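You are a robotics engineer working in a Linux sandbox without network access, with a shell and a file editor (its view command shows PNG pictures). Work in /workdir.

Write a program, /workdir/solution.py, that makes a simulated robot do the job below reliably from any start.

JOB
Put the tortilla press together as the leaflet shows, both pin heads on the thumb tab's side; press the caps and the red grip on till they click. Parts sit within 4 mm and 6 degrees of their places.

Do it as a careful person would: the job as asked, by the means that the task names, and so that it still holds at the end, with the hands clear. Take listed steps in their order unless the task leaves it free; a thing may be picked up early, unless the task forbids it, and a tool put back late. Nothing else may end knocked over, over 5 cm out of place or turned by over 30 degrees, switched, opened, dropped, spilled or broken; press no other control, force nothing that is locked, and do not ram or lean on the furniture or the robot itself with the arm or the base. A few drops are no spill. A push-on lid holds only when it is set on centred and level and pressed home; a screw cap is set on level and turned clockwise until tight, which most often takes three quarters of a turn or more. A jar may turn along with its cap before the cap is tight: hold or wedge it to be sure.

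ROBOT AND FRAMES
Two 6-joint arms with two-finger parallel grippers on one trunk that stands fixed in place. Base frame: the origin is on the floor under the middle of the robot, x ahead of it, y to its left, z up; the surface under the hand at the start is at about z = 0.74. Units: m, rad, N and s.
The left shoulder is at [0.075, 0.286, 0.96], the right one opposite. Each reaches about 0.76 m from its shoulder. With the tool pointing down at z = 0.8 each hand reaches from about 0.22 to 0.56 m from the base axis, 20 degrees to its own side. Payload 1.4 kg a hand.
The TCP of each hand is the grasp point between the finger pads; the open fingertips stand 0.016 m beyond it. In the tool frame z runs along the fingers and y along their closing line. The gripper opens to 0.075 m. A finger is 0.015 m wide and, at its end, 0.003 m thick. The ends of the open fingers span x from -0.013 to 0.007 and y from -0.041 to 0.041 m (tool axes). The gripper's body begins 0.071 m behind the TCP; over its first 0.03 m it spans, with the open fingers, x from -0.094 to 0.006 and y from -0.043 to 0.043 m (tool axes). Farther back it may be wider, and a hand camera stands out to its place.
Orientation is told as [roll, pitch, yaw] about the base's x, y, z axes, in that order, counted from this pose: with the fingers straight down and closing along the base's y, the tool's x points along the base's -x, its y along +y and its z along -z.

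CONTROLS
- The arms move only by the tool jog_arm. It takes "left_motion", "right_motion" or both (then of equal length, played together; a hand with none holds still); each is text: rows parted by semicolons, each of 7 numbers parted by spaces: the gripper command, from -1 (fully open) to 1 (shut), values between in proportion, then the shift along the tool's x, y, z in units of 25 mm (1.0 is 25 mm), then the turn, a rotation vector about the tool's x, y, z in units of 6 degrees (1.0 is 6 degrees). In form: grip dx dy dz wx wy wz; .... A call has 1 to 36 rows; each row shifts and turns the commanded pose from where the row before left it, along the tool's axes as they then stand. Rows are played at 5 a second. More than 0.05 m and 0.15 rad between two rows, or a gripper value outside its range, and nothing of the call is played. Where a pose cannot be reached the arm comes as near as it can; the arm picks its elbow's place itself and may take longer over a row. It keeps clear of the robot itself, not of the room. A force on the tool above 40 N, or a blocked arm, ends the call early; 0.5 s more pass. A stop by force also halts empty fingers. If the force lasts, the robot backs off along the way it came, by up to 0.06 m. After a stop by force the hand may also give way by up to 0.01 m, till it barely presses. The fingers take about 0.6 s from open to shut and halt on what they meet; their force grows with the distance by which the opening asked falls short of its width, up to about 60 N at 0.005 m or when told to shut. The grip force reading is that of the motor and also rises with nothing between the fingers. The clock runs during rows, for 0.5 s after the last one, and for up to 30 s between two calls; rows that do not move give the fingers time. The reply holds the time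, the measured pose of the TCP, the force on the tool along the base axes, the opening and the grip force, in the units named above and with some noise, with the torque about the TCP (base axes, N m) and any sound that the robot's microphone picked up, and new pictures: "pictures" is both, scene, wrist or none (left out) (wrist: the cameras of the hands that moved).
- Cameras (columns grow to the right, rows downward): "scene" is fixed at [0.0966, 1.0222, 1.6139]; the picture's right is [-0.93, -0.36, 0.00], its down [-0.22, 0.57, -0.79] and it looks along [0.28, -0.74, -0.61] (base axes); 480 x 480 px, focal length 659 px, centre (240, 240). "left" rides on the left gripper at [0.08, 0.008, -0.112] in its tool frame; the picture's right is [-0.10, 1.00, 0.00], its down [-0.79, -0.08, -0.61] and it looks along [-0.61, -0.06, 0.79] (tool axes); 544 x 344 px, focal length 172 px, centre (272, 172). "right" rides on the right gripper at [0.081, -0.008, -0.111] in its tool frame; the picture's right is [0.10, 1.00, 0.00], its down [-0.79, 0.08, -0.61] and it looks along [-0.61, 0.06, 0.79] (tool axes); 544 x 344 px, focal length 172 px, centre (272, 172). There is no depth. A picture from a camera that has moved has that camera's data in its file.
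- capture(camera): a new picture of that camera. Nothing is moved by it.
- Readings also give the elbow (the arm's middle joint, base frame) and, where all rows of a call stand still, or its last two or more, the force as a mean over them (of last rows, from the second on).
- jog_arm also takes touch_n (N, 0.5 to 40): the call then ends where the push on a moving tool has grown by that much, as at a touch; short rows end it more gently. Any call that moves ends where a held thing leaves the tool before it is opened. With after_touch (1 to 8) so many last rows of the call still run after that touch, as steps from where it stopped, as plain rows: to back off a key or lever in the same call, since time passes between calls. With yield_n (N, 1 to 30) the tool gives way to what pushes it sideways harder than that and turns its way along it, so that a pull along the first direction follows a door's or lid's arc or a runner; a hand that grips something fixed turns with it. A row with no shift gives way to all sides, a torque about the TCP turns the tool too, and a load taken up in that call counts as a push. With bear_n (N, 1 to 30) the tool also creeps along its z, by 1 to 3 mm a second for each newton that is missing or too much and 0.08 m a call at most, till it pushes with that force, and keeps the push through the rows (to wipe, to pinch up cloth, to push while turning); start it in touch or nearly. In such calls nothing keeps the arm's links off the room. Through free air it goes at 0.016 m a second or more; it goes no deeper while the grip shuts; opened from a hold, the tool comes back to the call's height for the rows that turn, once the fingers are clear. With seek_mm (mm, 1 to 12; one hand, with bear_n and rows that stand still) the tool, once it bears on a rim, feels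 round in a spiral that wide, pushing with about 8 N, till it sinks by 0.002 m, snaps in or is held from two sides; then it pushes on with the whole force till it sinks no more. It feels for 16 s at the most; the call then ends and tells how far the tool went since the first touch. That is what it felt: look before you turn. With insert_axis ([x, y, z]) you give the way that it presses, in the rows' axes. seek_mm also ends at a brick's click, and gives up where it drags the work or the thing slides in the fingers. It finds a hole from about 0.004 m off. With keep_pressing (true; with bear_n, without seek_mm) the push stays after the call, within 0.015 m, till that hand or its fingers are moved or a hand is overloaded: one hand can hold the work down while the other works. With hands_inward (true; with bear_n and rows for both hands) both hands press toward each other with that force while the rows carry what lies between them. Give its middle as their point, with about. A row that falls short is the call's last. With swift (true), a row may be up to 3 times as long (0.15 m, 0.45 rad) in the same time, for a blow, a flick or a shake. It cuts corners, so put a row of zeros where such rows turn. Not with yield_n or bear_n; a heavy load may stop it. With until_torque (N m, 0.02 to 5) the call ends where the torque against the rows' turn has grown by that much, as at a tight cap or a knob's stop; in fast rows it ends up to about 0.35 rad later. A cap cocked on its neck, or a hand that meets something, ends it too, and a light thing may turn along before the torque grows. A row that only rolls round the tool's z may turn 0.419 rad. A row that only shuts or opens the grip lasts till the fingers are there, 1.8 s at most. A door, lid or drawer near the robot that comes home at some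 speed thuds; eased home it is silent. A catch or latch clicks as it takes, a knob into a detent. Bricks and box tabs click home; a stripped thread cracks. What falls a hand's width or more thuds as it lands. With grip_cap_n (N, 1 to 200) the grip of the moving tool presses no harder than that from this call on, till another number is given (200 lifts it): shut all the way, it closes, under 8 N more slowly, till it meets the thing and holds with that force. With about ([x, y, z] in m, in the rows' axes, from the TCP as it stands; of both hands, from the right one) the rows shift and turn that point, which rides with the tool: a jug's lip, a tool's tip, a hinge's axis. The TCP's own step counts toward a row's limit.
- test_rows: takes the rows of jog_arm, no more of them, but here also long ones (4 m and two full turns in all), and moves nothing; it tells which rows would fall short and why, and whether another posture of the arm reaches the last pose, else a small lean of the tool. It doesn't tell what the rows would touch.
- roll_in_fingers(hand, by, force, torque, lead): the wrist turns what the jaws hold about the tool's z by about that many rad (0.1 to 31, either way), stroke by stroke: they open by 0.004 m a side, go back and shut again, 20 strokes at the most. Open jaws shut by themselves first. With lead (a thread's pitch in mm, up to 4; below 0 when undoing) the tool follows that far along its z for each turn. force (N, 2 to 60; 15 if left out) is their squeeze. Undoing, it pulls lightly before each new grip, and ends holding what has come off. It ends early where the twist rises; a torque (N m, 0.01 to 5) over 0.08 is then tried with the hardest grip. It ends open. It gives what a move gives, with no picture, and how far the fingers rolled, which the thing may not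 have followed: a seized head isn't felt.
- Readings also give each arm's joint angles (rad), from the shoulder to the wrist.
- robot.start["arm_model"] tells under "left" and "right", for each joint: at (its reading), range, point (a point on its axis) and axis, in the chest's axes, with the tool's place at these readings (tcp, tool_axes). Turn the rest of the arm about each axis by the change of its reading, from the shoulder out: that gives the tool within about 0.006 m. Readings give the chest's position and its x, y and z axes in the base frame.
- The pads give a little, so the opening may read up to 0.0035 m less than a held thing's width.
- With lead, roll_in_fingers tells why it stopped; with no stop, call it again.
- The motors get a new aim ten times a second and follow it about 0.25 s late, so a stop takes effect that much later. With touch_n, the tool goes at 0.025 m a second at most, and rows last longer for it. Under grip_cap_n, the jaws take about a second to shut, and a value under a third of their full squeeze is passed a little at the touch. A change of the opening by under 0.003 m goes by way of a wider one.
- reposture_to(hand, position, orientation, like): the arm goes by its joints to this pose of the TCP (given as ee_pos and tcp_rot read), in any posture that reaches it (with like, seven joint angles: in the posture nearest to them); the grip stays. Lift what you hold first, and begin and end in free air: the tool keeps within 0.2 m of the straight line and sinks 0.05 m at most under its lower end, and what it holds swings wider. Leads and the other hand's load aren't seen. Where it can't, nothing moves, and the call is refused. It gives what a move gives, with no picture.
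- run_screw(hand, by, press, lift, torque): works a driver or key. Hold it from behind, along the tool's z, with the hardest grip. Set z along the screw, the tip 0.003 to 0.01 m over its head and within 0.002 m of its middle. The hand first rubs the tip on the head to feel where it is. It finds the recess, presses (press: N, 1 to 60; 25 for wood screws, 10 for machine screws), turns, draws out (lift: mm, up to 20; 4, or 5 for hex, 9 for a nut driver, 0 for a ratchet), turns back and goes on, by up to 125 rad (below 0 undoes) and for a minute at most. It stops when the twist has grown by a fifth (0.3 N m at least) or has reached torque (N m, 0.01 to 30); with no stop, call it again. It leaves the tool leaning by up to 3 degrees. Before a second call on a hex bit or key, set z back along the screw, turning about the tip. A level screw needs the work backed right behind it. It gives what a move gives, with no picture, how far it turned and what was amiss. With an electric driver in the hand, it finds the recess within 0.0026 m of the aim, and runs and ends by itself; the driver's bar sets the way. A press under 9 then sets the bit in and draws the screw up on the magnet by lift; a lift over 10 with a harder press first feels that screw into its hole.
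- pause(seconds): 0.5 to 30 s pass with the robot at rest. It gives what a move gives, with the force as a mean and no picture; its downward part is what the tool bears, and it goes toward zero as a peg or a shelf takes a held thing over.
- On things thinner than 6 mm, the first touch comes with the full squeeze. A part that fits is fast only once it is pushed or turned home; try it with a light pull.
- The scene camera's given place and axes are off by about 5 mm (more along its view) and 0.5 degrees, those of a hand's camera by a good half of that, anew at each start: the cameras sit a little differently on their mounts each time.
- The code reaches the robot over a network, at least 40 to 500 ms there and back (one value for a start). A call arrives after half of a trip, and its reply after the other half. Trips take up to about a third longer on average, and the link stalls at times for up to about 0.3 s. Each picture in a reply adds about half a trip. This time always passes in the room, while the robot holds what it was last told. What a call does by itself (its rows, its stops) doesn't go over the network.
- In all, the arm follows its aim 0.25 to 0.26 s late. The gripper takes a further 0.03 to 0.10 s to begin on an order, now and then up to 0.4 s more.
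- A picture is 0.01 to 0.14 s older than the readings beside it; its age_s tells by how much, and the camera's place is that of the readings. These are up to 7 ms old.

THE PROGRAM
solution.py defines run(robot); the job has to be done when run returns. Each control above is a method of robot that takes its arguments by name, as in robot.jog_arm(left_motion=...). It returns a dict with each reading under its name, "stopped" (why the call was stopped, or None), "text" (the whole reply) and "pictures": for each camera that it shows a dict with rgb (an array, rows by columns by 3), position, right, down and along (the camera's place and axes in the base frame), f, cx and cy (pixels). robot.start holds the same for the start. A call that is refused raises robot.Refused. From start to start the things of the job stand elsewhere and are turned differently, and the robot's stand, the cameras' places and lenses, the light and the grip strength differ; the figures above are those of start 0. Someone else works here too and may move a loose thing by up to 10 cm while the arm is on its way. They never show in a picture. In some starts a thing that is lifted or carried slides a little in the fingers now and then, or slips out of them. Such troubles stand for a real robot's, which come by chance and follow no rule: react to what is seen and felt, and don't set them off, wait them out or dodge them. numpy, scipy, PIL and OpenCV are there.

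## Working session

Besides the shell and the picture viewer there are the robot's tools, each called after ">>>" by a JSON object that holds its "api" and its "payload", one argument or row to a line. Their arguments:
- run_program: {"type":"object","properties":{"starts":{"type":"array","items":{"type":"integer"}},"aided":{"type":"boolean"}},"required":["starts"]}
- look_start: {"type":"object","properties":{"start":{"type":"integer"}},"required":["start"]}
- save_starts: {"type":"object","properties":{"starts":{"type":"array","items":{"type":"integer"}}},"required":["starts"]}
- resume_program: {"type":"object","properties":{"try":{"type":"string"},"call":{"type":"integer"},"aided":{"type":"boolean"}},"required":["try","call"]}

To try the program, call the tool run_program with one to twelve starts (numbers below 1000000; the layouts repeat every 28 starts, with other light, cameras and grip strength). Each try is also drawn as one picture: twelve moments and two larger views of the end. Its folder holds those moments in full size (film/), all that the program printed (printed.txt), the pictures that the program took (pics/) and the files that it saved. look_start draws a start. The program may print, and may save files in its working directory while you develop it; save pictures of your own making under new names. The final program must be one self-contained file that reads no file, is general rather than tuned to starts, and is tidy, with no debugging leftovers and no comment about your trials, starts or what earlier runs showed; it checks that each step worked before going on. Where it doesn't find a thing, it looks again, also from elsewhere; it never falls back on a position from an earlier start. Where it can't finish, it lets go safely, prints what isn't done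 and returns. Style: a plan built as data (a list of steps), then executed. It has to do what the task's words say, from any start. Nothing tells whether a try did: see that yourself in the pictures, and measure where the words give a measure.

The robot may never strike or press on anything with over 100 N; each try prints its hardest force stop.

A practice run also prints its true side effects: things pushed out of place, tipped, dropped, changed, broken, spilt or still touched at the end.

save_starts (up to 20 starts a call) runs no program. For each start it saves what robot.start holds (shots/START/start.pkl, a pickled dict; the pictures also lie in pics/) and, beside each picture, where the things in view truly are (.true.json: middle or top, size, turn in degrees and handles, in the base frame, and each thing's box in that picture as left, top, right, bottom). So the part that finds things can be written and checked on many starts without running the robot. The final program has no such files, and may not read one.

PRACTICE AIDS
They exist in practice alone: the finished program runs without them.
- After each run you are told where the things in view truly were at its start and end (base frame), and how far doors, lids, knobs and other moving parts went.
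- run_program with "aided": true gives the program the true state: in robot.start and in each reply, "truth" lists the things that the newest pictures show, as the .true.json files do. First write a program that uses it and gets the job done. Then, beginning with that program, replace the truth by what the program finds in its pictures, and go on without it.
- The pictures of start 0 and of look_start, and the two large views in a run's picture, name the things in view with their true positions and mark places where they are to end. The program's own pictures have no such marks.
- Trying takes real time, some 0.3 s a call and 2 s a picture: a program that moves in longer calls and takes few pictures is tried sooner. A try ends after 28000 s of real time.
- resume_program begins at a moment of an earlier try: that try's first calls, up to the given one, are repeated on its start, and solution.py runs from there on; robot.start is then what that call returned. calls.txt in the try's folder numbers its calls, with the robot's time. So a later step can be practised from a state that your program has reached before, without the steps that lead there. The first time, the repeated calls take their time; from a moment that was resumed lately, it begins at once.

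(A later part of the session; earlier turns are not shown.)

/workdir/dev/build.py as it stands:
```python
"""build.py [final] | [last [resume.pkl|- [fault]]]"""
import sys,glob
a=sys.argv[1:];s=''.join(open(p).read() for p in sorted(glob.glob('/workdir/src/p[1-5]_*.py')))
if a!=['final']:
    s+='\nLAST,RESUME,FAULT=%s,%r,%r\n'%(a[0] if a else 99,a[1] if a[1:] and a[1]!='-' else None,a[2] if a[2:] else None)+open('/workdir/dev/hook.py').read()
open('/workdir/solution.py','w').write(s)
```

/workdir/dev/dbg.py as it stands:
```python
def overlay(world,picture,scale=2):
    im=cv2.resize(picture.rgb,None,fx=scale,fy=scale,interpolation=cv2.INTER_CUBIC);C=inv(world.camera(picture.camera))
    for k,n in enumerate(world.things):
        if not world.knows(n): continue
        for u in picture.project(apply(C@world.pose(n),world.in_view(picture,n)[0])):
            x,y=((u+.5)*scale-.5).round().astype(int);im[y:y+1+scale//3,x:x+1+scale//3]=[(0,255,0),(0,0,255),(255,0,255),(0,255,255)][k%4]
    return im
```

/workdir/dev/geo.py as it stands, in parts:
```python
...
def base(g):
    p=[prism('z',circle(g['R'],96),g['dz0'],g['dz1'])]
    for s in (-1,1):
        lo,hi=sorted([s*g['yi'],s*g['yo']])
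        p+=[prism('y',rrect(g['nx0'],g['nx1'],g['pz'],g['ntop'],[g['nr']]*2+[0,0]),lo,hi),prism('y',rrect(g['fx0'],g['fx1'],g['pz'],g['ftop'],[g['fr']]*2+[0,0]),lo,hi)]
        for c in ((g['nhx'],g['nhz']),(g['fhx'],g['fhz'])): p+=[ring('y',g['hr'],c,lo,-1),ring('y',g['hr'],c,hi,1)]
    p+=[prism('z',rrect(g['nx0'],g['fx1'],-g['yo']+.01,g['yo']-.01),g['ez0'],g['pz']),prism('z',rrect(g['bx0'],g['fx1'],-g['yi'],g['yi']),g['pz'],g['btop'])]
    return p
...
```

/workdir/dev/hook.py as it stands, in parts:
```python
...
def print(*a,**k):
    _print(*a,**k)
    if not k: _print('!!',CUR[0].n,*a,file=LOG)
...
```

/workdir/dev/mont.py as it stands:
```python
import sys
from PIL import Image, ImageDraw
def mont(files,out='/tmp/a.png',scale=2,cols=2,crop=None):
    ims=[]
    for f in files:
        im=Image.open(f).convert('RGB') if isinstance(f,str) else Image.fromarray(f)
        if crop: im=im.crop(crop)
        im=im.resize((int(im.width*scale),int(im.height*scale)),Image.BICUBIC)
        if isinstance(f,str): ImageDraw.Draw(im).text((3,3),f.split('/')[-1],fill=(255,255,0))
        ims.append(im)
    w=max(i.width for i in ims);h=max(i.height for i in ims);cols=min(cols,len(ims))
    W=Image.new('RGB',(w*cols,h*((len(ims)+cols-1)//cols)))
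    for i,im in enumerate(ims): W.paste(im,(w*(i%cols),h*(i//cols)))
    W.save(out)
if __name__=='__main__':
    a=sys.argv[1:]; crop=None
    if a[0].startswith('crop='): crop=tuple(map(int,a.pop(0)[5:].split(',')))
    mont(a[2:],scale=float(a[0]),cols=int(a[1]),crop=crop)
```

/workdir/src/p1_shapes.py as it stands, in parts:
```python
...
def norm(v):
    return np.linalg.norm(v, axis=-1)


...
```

```bash
cd /workdir && python3 dev/build.py final && python3 dev/lint.py && wc -l solution.py && OMP_NUM_THREADS=1 timeout 500 python3 dev/mock.py 3 | tail -15
```

```text
1839 lines; longest 139
1839 solution.py
The press is put together.
601 calls 6 s
```

```bash
cd /workdir; ls; ls runs | tail -20
```

```text
dev
pics
runs
shots
solution.py
solution_051.py
src
src_028
src_033
src_047
src_051
src_old1
start0
054_start11204
054_start11211
054_start11212
054_start11217
054_start11218
054_start11219
054_start11222
054_start11223
054_start11224
054_start8403
055_start11224
055_start2800
055_start2803
055_start2804
055_start2811
055_start2812
055_start2814
055_start2817
055_start2819
055_start2822
```

>>> {"api": "run_program", "payload": {
  "starts": [14012,14013,14014,14015,14016,14017,14018,14019,14020,14021,14022,14023],
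  "aided": false
}}

```text
start 14012: the program ran to its end; ended at 965 s after 719 calls; force stops 0; side effects: none; picture: runs/056_start14012/film.png
truly, at the start (base frame, m): press base middle [0.522, -0.031, 0.775], turned -103.0 degrees; press lid middle [0.536, 0.276, 0.769], turned -91.0 degrees; press lever middle [0.525, 0.154, 0.767], turned -91.0 degrees; brass pin middle [0.45, -0.259, 0.757], turned -180.0 degrees; brass pin middle [0.505, -0.259, 0.757], turned -180.0 degrees; lever grip middle [0.612, -0.255, 0.759], turned -180.0 degrees; pin cap middle [0.559, -0.212, 0.757], turned 180.0 degrees; pin cap middle [0.559, -0.272, 0.757], turned 180.0 degrees; lid board middle [0.526, 0.239, 0.748], turned -91.0 degrees; pin board middle [0.525, -0.255, 0.746], turned -90.0 degrees
truly, at the end (base frame, m): press base middle [0.368, -0.001, 0.775], turned -91.0 degrees; press lid middle [0.382, -0.003, 0.773], turned -90.0 degrees; press lever middle [0.362, 0.0, 0.797], turned -91.0 degrees; brass pin middle [0.465, -0.002, 0.77], turned 179.0 degrees; brass pin middle [0.271, 0.0, 0.796], turned -1.0 degrees; lever grip middle [0.446, -0.001, 0.795], turned -90.0 degrees; pin cap middle [0.271, 0.041, 0.796], turned 179.0 degrees; pin cap middle [0.466, 0.039, 0.77], turned 179.0 degrees; pin board middle [0.523, -0.255, 0.746], turned -90.0 degrees; lid board middle [0.526, 0.239, 0.748], turned -91.0 degrees
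The press is put together.

start 14013: the program ran to its end; ended at 955 s after 759 calls; force stops 0; side effects: none; picture: runs/056_start14013/film.png
truly, at the start (base frame, m): press base middle [0.547, 0.083, 0.775], turned -88.0 degrees; press lid middle [0.537, 0.382, 0.769], turned -87.0 degrees; press lever middle [0.533, 0.259, 0.767], turned -87.0 degrees; brass pin middle [0.45, -0.159, 0.757], turned -180.0 degrees; brass pin middle [0.505, -0.159, 0.757], turned -180.0 degrees; lever grip middle [0.612, -0.155, 0.759], turned -180.0 degrees; pin cap middle [0.559, -0.112, 0.757], turned 180.0 degrees; pin cap middle [0.559, -0.172, 0.757], turned 180.0 degrees; lid board middle [0.53, 0.344, 0.748], turned -87.0 degrees
truly, at the end (base frame, m): press base middle [0.354, 0.044, 0.775], turned -89.0 degrees; press lid middle [0.368, 0.042, 0.773], turned -89.0 degrees; press lever middle [0.347, 0.044, 0.797], turned -89.0 degrees; brass pin middle [0.45, 0.045, 0.77], turned -179.0 degrees; brass pin middle [0.256, 0.042, 0.796], turned -179.0 degrees; lever grip middle [0.431, 0.046, 0.795], turned -89.0 degrees; pin cap middle [0.256, 0.083, 0.796], turned -179.0 degrees; pin cap middle [0.45, 0.086, 0.77], turned -179.0 degrees; lid board middle [0.53, 0.344, 0.748], turned -87.0 degrees; pin board middle [0.524, -0.156, 0.746], turned -90.0 degrees
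The press is put together.

start 14014: the program ran to its end; ended at 1071 s after 656 calls; force stops 0; side effects: none; picture: runs/056_start14014/film.png
truly, at the start (base frame, m): press base middle [0.517, 0.017, 0.775], turned -92.0 degrees; press lid middle [0.549, 0.317, 0.769], turned -91.0 degrees; press lever middle [0.537, 0.195, 0.767], turned -91.0 degrees; brass pin middle [0.45, -0.209, 0.757], turned -180.0 degrees; brass pin middle [0.505, -0.209, 0.757], turned -180.0 degrees; lever grip middle [0.612, -0.205, 0.759], turned -180.0 degrees; pin cap middle [0.559, -0.162, 0.757], turned 180.0 degrees; pin cap middle [0.559, -0.222, 0.757], turned 180.0 degrees; lid board middle [0.539, 0.28, 0.748], turned -91.0 degrees
truly, at the end (base frame, m): press base middle [0.36, 0.008, 0.775], turned -89.0 degrees; press lid middle [0.374, 0.005, 0.773], turned -89.0 degrees; press lever middle [0.354, 0.008, 0.797], turned -88.0 degrees; brass pin middle [0.457, 0.01, 0.77], turned -179.0 degrees; brass pin middle [0.263, 0.005, 0.796], turned 1.0 degrees; lever grip middle [0.438, 0.011, 0.795], turned -88.0 degrees; pin cap middle [0.456, 0.051, 0.77], turned -179.0 degrees; pin cap middle [0.262, 0.046, 0.796], turned -179.0 degrees; lid board middle [0.539, 0.28, 0.748], turned -91.0 degrees; pin board middle [0.525, -0.205, 0.746], turned -90.0 degrees
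The press is put together.

start 14015: the program ran to its end; ended at 974 s after 720 calls; force stops 0; side effects: none; picture: runs/056_start14015/film.png
truly, at the start (base frame, m): press base middle [0.51, 0.039, 0.775], turned -82.0 degrees; press lid middle [0.551, 0.321, 0.769], turned -92.0 degrees; press lever middle [0.537, 0.199, 0.767], turned -92.0 degrees; brass pin middle [0.45, -0.209, 0.757], turned -180.0 degrees; brass pin middle [0.505, -0.209, 0.757], turned -180.0 degrees; lever grip middle [0.612, -0.205, 0.759], turned -180.0 degrees; pin cap middle [0.559, -0.162, 0.757], turned 180.0 degrees; pin cap middle [0.559, -0.222, 0.757], turned 180.0 degrees; pin board middle [0.525, -0.205, 0.746], turned -90.0 degrees; lid board middle [0.54, 0.284, 0.748], turned -92.0 degrees
truly, at the end (base frame, m): press base middle [0.359, 0.003, 0.775], turned -90.0 degrees; press lid middle [0.373, -0.001, 0.773], turned -90.0 degrees; press lever middle [0.352, 0.003, 0.797], turned -90.0 degrees; brass pin middle [0.455, 0.002, 0.77], turned 180.0 degrees; lever grip middle [0.436, 0.003, 0.795], turned -90.0 degrees; pin cap middle [0.456, 0.043, 0.77], turned 0.0 degrees; pin cap middle [0.261, 0.044, 0.796], turned 180.0 degrees; lid board middle [0.54, 0.284, 0.748], turned -92.0 degrees; pin board middle [0.528, -0.204, 0.746], turned -90.0 degrees
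The press is put together.

start 14016: the program ran to its end; ended at 1007 s after 764 calls; force stops 0; side effects: none; picture: runs/056_start14016/film.png
truly, at the start (base frame, m): press base middle [0.509, 0.013, 0.775], turned -105.0 degrees; press lid middle [0.539, 0.321, 0.769], turned -88.0 degrees; press lever middle [0.534, 0.199, 0.767], turned -88.0 degrees; brass pin middle [0.45, -0.209, 0.757], turned -180.0 degrees; brass pin middle [0.505, -0.209, 0.757], turned -180.0 degrees; lever grip middle [0.612, -0.205, 0.759], turned -180.0 degrees; pin cap middle [0.559, -0.162, 0.757], turned 180.0 degrees; pin cap middle [0.559, -0.222, 0.757], turned 180.0 degrees; lid board middle [0.531, 0.284, 0.748], turned -88.0 degrees; pin board middle [0.525, -0.205, 0.746], turned -90.0 degrees
truly, at the end (base frame, m): press base middle [0.358, 0.009, 0.775], turned -87.0 degrees; press lid middle [0.372, 0.007, 0.773], turned -87.0 degrees; press lever middle [0.351, 0.009, 0.797], turned -87.0 degrees; brass pin middle [0.454, 0.013, 0.77], turned -177.0 degrees; brass pin middle [0.26, 0.003, 0.796], turned 3.0 degrees; lever grip middle [0.435, 0.013, 0.795], turned -87.0 degrees; pin cap middle [0.452, 0.054, 0.77], turned -177.0 degrees; pin cap middle [0.258, 0.044, 0.796], turned -177.0 degrees; lid board middle [0.531, 0.284, 0.748], turned -88.0 degrees; pin board middle [0.525, -0.205, 0.746], turned -90.0 degrees
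lay the lid into the low fork: the lid's knuckle rests on the fork
The press is put together.

start 14017: the program ran to its end; ended at 1271 s after 713 calls; force stops 0; side effects: none; picture: runs/056_start14017/film.png
truly, at the start (base frame, m): press base middle [0.528, 0.101, 0.775], turned -109.0 degrees; press lid middle [0.532, 0.425, 0.769], turned -90.0 degrees; press lever middle [0.522, 0.303, 0.767], turned -90.0 degrees; brass pin middle [0.45, -0.109, 0.757], turned -180.0 degrees; brass pin middle [0.505, -0.109, 0.757], turned -180.0 degrees; lever grip middle [0.612, -0.105, 0.759], turned -180.0 degrees; pin cap middle [0.559, -0.062, 0.757], turned 180.0 degrees; pin cap middle [0.559, -0.122, 0.757], turned 180.0 degrees; lid board middle [0.522, 0.388, 0.748], turned -90.0 degrees; pin board middle [0.525, -0.105, 0.746], turned -90.0 degrees
truly, at the end (base frame, m): press base middle [0.345, 0.053, 0.775], turned -89.0 degrees; press lid middle [0.359, 0.052, 0.773], turned -89.0 degrees; press lever middle [0.339, 0.054, 0.797], turned -88.0 degrees; brass pin middle [0.441, 0.055, 0.77], turned 1.0 degrees; brass pin middle [0.247, 0.051, 0.796], turned -179.0 degrees; lever grip middle [0.422, 0.057, 0.795], turned -88.0 degrees; pin cap middle [0.247, 0.092, 0.796], turned -179.0 degrees; pin cap middle [0.441, 0.096, 0.77], turned -179.0 degrees; lid board middle [0.522, 0.388, 0.748], turned -90.0 degrees; pin board middle [0.525, -0.105, 0.746], turned -90.0 degrees
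The press is put together.

start 14018: the program ran to its end; ended at 900 s after 694 calls; force stops 0; side effects: none; picture: runs/056_start14018/film.png
truly, at the start (base frame, m): press base middle [0.536, 0.003, 0.775], turned -74.0 degrees; press lid middle [0.522, 0.353, 0.769], turned -83.0 degrees; press lever middle [0.528, 0.231, 0.767], turned -83.0 degrees; brass pin middle [0.45, -0.209, 0.757], turned -180.0 degrees; brass pin middle [0.505, -0.209, 0.757], turned -180.0 degrees; lever grip middle [0.612, -0.205, 0.759], turned -180.0 degrees; pin cap middle [0.559, -0.162, 0.757], turned 180.0 degrees; pin cap middle [0.559, -0.222, 0.757], turned 180.0 degrees; lid board middle [0.517, 0.315, 0.748], turned -83.0 degrees; pin board middle [0.525, -0.205, 0.746], turned -90.0 degrees
truly, at the end (base frame, m): press base middle [0.358, -0.004, 0.775], turned -92.0 degrees; press lid middle [0.372, -0.007, 0.773], turned -92.0 degrees; press lever middle [0.351, -0.003, 0.797], turned -92.0 degrees; brass pin middle [0.454, -0.007, 0.77], turned -1.0 degrees; brass pin middle [0.26, -0.002, 0.796], turned 178.0 degrees; lever grip middle [0.435, -0.005, 0.795], turned -92.0 degrees; pin cap middle [0.455, 0.034, 0.77], turned -1.0 degrees; pin cap middle [0.262, 0.039, 0.796], turned -2.0 degrees; lid board middle [0.517, 0.315, 0.748], turned -83.0 degrees; pin board middle [0.525, -0.205, 0.746], turned -90.0 degrees
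The press is put together.

start 14019: the program ran to its end; ended at 1010 s after 743 calls; force stops 0; side effects: none; picture: runs/056_start14019/film.png
truly, at the start (base frame, m): press base middle [0.546, 0.072, 0.775], turned -91.0 degrees; press lid middle [0.535, 0.385, 0.769], turned -91.0 degrees; press lever middle [0.522, 0.263, 0.767], turned -91.0 degrees; brass pin middle [0.45, -0.159, 0.757], turned -180.0 degrees; brass pin middle [0.505, -0.159, 0.757], turned -180.0 degrees; lever grip middle [0.612, -0.155, 0.759], turned -180.0 degrees; lid board middle [0.525, 0.348, 0.748], turned -91.0 degrees; pin board middle [0.525, -0.155, 0.746], turned -90.0 degrees
truly, at the end (base frame, m): press base middle [0.361, 0.035, 0.775], turned -87.0 degrees; press lid middle [0.376, 0.033, 0.773], turned -88.0 degrees; press lever middle [0.355, 0.035, 0.797], turned -87.0 degrees; brass pin middle [0.458, 0.039, 0.77], turned 2.0 degrees; lever grip middle [0.439, 0.04, 0.795], turned -87.0 degrees; pin cap middle [0.262, 0.071, 0.796], turned 3.0 degrees; pin cap middle [0.456, 0.08, 0.77], turned 2.0 degrees; lid board middle [0.525, 0.348, 0.748], turned -91.0 degrees; pin board middle [0.526, -0.155, 0.746], turned -90.0 degrees
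lay the lever into the tall fork: the lever has slipped out of the left hand
The press is put together.

start 14020: the program ran to its end; ended at 1037 s after 761 calls; force stops 0; side effects: none; picture: runs/056_start14020/film.png
truly, at the start (base frame, m): press base middle [0.527, 0.021, 0.775], turned -99.0 degrees; press lid middle [0.553, 0.342, 0.769], turned -95.0 degrees; press lever middle [0.533, 0.221, 0.767], turned -95.0 degrees; brass pin middle [0.45, -0.209, 0.757], turned -180.0 degrees; brass pin middle [0.505, -0.209, 0.757], turned -180.0 degrees; lever grip middle [0.612, -0.205, 0.759], turned -180.0 degrees; pin cap middle [0.559, -0.162, 0.757], turned 180.0 degrees; pin cap middle [0.559, -0.222, 0.757], turned 180.0 degrees; lid board middle [0.541, 0.306, 0.748], turned -95.0 degrees; pin board middle [0.525, -0.205, 0.746], turned -90.0 degrees
truly, at the end (base frame, m): press base middle [0.364, 0.007, 0.775], turned -89.0 degrees; press lid middle [0.378, 0.004, 0.773], turned -89.0 degrees; press lever middle [0.358, 0.007, 0.797], turned -89.0 degrees; brass pin middle [0.461, 0.008, 0.77], turned -179.0 degrees; brass pin middle [0.267, 0.005, 0.796], turned -179.0 degrees; lever grip middle [0.442, 0.009, 0.795], turned -89.0 degrees; pin cap middle [0.266, 0.046, 0.796], turned 1.0 degrees; pin cap middle [0.46, 0.049, 0.77], turned 1.0 degrees; lid board middle [0.541, 0.306, 0.748], turned -95.0 degrees; pin board middle [0.53, -0.211, 0.746], turned -91.0 degrees
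press the far cap on: the far cap does not show where it was
The press is put together.

start 14021: the program ran to its end; ended at 1079 s after 748 calls; force stops 0; side effects: none; picture: runs/056_start14021/film.png
truly, at the start (base frame, m): press base middle [0.501, 0.047, 0.775], turned -78.0 degrees; press lid middle [0.526, 0.355, 0.769], turned -82.0 degrees; press lever middle [0.532, 0.233, 0.767], turned -82.0 degrees; brass pin middle [0.45, -0.209, 0.757], turned -180.0 degrees; brass pin middle [0.505, -0.209, 0.757], turned -180.0 degrees; lever grip middle [0.612, -0.205, 0.759], turned -180.0 degrees; pin cap middle [0.559, -0.162, 0.757], turned 180.0 degrees; pin cap middle [0.559, -0.222, 0.757], turned 180.0 degrees; lid board middle [0.521, 0.317, 0.748], turned -82.0 degrees; pin board middle [0.525, -0.205, 0.746], turned -90.0 degrees
truly, at the end (base frame, m): press base middle [0.358, 0.007, 0.775], turned -90.0 degrees; press lid middle [0.372, 0.004, 0.773], turned -90.0 degrees; press lever middle [0.352, 0.007, 0.797], turned -90.0 degrees; brass pin middle [0.455, 0.007, 0.77], turned 179.0 degrees; lever grip middle [0.435, 0.007, 0.795], turned -90.0 degrees; pin cap middle [0.456, 0.048, 0.77], turned 179.0 degrees; pin cap middle [0.261, 0.048, 0.796], turned 180.0 degrees; lid board middle [0.521, 0.317, 0.748], turned -82.0 degrees; pin board middle [0.525, -0.205, 0.746], turned -90.0 degrees
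lay the lid into the low fork: the lid has slipped out of the left hand
The press is put together.

start 14022: the program ran to its end; ended at 997 s after 645 calls; force stops 0; side effects: none; picture: runs/056_start14022/film.png
truly, at the start (base frame, m): press base middle [0.537, -0.044, 0.775], turned -90.0 degrees; press lid middle [0.548, 0.23, 0.769], turned -91.0 degrees; press lever middle [0.536, 0.108, 0.767], turned -91.0 degrees; brass pin middle [0.45, -0.309, 0.757], turned -180.0 degrees; brass pin middle [0.505, -0.309, 0.757], turned -180.0 degrees; lever grip middle [0.612, -0.305, 0.759], turned -180.0 degrees; pin cap middle [0.559, -0.262, 0.757], turned 180.0 degrees; pin cap middle [0.559, -0.322, 0.757], turned 180.0 degrees; lid board middle [0.538, 0.193, 0.748], turned -91.0 degrees; pin board middle [0.525, -0.305, 0.746], turned -90.0 degrees
truly, at the end (base frame, m): press base middle [0.355, -0.007, 0.775], turned -88.0 degrees; press lid middle [0.369, -0.01, 0.773], turned -88.0 degrees; press lever middle [0.349, -0.007, 0.797], turned -88.0 degrees; brass pin middle [0.452, -0.005, 0.77], turned -179.0 degrees; brass pin middle [0.258, -0.01, 0.796], turned -178.0 degrees; lever grip middle [0.432, -0.004, 0.795], turned -88.0 degrees; pin cap middle [0.451, 0.036, 0.77], turned -179.0 degrees; pin cap middle [0.257, 0.031, 0.796], turned -178.0 degrees; pin board middle [0.525, -0.305, 0.746], turned -90.0 degrees; lid board middle [0.538, 0.193, 0.748], turned -91.0 degrees
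The press is put together.

start 14023: the program ran to its end; ended at 947 s after 717 calls; force stops 0; side effects: none; picture: runs/056_start14023/film.png
truly, at the start (base frame, m): press base middle [0.502, -0.068, 0.775], turned -97.0 degrees; press lid middle [0.524, 0.278, 0.769], turned -83.0 degrees; press lever middle [0.529, 0.156, 0.767], turned -83.0 degrees; brass pin middle [0.45, -0.259, 0.757], turned -180.0 degrees; brass pin middle [0.505, -0.259, 0.757], turned -180.0 degrees; lever grip middle [0.612, -0.255, 0.759], turned -180.0 degrees; pin cap middle [0.559, -0.212, 0.757], turned 180.0 degrees; pin cap middle [0.559, -0.272, 0.757], turned 180.0 degrees; lid board middle [0.519, 0.24, 0.748], turned -83.0 degrees; pin board middle [0.525, -0.255, 0.746], turned -90.0 degrees
truly, at the end (base frame, m): press base middle [0.36, -0.036, 0.775], turned -91.0 degrees; press lid middle [0.374, -0.039, 0.773], turned -91.0 degrees; press lever middle [0.353, -0.035, 0.797], turned -90.0 degrees; brass pin middle [0.456, -0.037, 0.77], turned 179.0 degrees; brass pin middle [0.262, -0.035, 0.796], turned -1.0 degrees; lever grip middle [0.437, -0.036, 0.795], turned -90.0 degrees; pin cap middle [0.457, 0.004, 0.77], turned -1.0 degrees; pin cap middle [0.263, 0.006, 0.796], turned -1.0 degrees; pin board middle [0.529, -0.252, 0.746], turned -90.0 degrees; lid board middle [0.519, 0.24, 0.748], turned -83.0 degrees
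The press is put together.
```

```bash
cd /workdir && cp solution.py solution_056.py && cp -r src src_056 && ls runs/056_start14019 runs/056_start14019/film; cat runs/056_start14019/printed.txt
```

```text
runs/056_start14019:
calls.txt
film
film.png
pics
printed.txt
solution.py

runs/056_start14019/film:
00_0s.png
01_44s.png
02_84s.png
03_123s.png
04_174s.png
05_246s.png
06_309s.png
07_427s.png
08_606s.png
09_747s.png
10_875s.png
11_1010s.png
lay the lever into the tall fork: the lever has slipped out of the left hand
The press is put together.
```

View /workdir/runs/056_start14019/film.png

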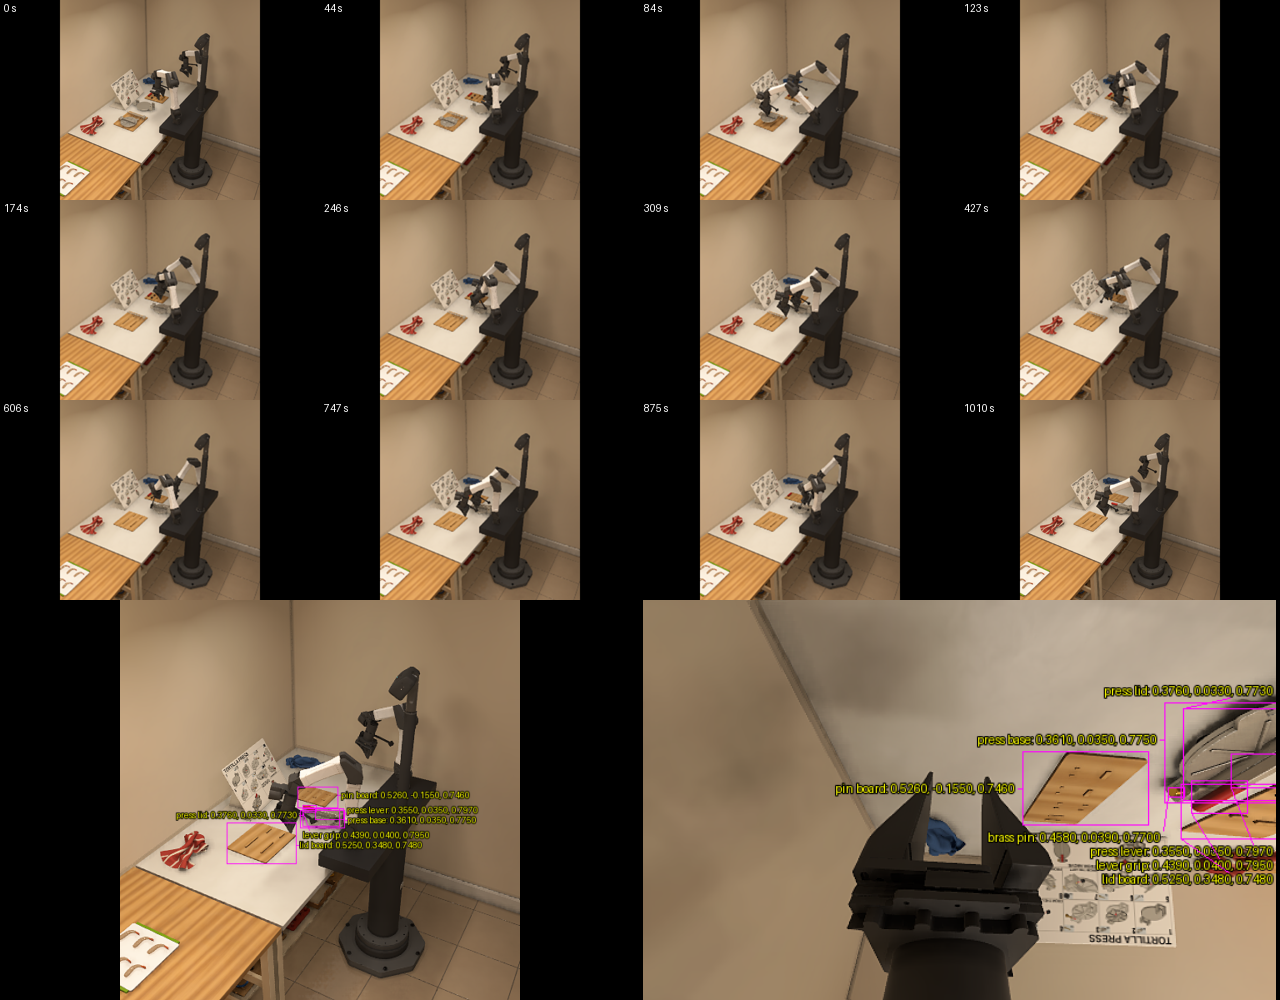

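```bash
cd /workdir && cat > dev/check56.py <<'EOF'
import numpy as np
# base(x,y,turn), lid, lever, far pin, near pin, grip, far cap, near cap
D={
14012:[(368,-1,-91),(382,-3),(362,0),(465,-2),(271,0),(446,-1),(466,39),(271,41)],
14013:[(354,44,-89),(368,42),(347,44),(450,45),(256,42),(431,46),(450,86),(256,83)],
14014:[(360,8,-89),(374,5),(354,8),(457,10),(263,5),(438,11),(456,51),(262,46)],
14015:[(359,3,-90),(373,-1),(352,3),(455,2),None,(436,3),(456,43),(261,44)],
14016:[(358,9,-87),(372,7),(351,9),(454,13),(260,3),(435,13),(452,54),(258,44)],
14017:[(345,53,-89),(359,52),(339,54),(441,55),(247,51),(422,57),(441,96),(247,92)],
14018:[(358,-4,-92),(372,-7),(351,-3),(454,-7),(260,-2),(435,-5),(455,34),(262,39)],
14019:[(361,35,-87),(376,33),(355,35),(458,39),None,(439,40),(456,80),(262,71)],
14020:[(364,7,-89),(378,4),(358,7),(461,8),(267,5),(442,9),(460,49),(266,46)],
14021:[(358,7,-90),(372,4),(352,7),(455,7),None,(435,7),(456,48),(261,48)],
14022:[(355,-7,-88),(369,-10),(349,-7),(452,-5),(258,-10),(432,-4),(451,36),(257,31)],
14023:[(360,-36,-91),(374,-39),(353,-35),(456,-37),(262,-35),(437,-36),(457,4),(263,6)]}
want=[(14,-3),(-6,0),(97,0),(-97,0),(77,0),(97,41),(-97,41)]
for s,d in D.items():
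    a=np.radians(d[0][2]+90); R=np.array([[np.cos(a),np.sin(a)],[-np.sin(a),np.cos(a)]])
    e=[np.nan if p is None else np.linalg.norm(R@(np.array(p)-d[0][:2])-w) for p,w in zip(d[1:],want)]
    print(s,np.round(e,1))
EOF
python3 dev/check56.py; for s in 14015 14019 14021; do ls runs/056_start$s/pics/*.png | tail -8 | tr '\n' ' '; echo; done
```

```text
14012 [1.2 0.9 0.7 0.7 1.7 0.8 1. ]
14013 [0.8 1.  1.2 1.1 0.7 0.7 0.4]
14014 [0.2 0.1 0.3 1.3 1.9 0.4 1.3]
14015 [1.  1.  1.4 nan 0.  1.  1. ]
14016 [0.3 1.1 1.4 1.5 0.1 1.2 1.3]
14017 [1.8 1.1 1.  1.1 2.7 0.4 0.4]
14018 [0.5 1.3 1.  1.7 1.7 1.4 1.4]
14019 [0.9 0.3 1.1 nan 1.5 1.1 0.1]
14020 [0.2 0.1 0.7 0.3 1.2 0.7 0.4]
14021 [ 0.  0.  0. nan  0.  1.  0.]
14022 [0.5 0.2 1.4 0.4 0.3 1.4 0.6]
14023 [0.2 1.3 1.2 1.2 1.3 1.  1. ]
runs/056_start14015/pics/751_left.png runs/056_start14015/pics/752_right.png runs/056_start14015/pics/755_left.png runs/056_start14015/pics/756_right.png runs/056_start14015/pics/757_left.png runs/056_start14015/pics/758_right.png runs/056_start14015/pics/767_left.png runs/056_start14015/pics/768_right.png 
runs/056_start14019/pics/774_left.png runs/056_start14019/pics/775_right.png runs/056_start14019/pics/778_left.png runs/056_start14019/pics/779_right.png runs/056_start14019/pics/781_left.png runs/056_start14019/pics/782_right.png runs/056_start14019/pics/791_left.png runs/056_start14019/pics/792_right.png 
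runs/056_start14021/pics/779_left.png runs/056_start14021/pics/780_right.png runs/056_start14021/pics/783_left.png runs/056_start14021/pics/784_right.png runs/056_start14021/pics/785_left.png runs/056_start14021/pics/786_right.png runs/056_start14021/pics/796_left.png runs/056_start14021/pics/797_right.png 
```

```bash
cd /workdir && python3 dev/mont.py 1.0 2 runs/056_start14015/pics/767_left.png runs/056_start14015/pics/768_right.png runs/056_start14019/pics/791_left.png runs/056_start14019/pics/792_right.png runs/056_start14021/pics/796_left.png runs/056_start14021/pics/797_right.png; for s in 14012 14013 14014 14015 14016 14017 14018 14019 14020 14021 14022 14023; do echo -n "$s snaps: "; grep -ci 'snap\|click' runs/056_start$s/calls.txt; done; tail -5 runs/056_start14019/calls.txt | cut -c1-300
```

```text
14012 snaps: 0
14013 snaps: 0
14014 snaps: 0
14015 snaps: 0
14016 snaps: 0
14017 snaps: 0
14018 snaps: 0
14019 snaps: 0
14020 snaps: 0
14021 snaps: 0
14022 snaps: 0
14023 snaps: 0
739 1001.9 s reposture_to
740 1003.0 s jog_arm
741 1008.0 s jog_arm
742 1008.8 s reposture_to
743 1010.0 s jog_arm
```

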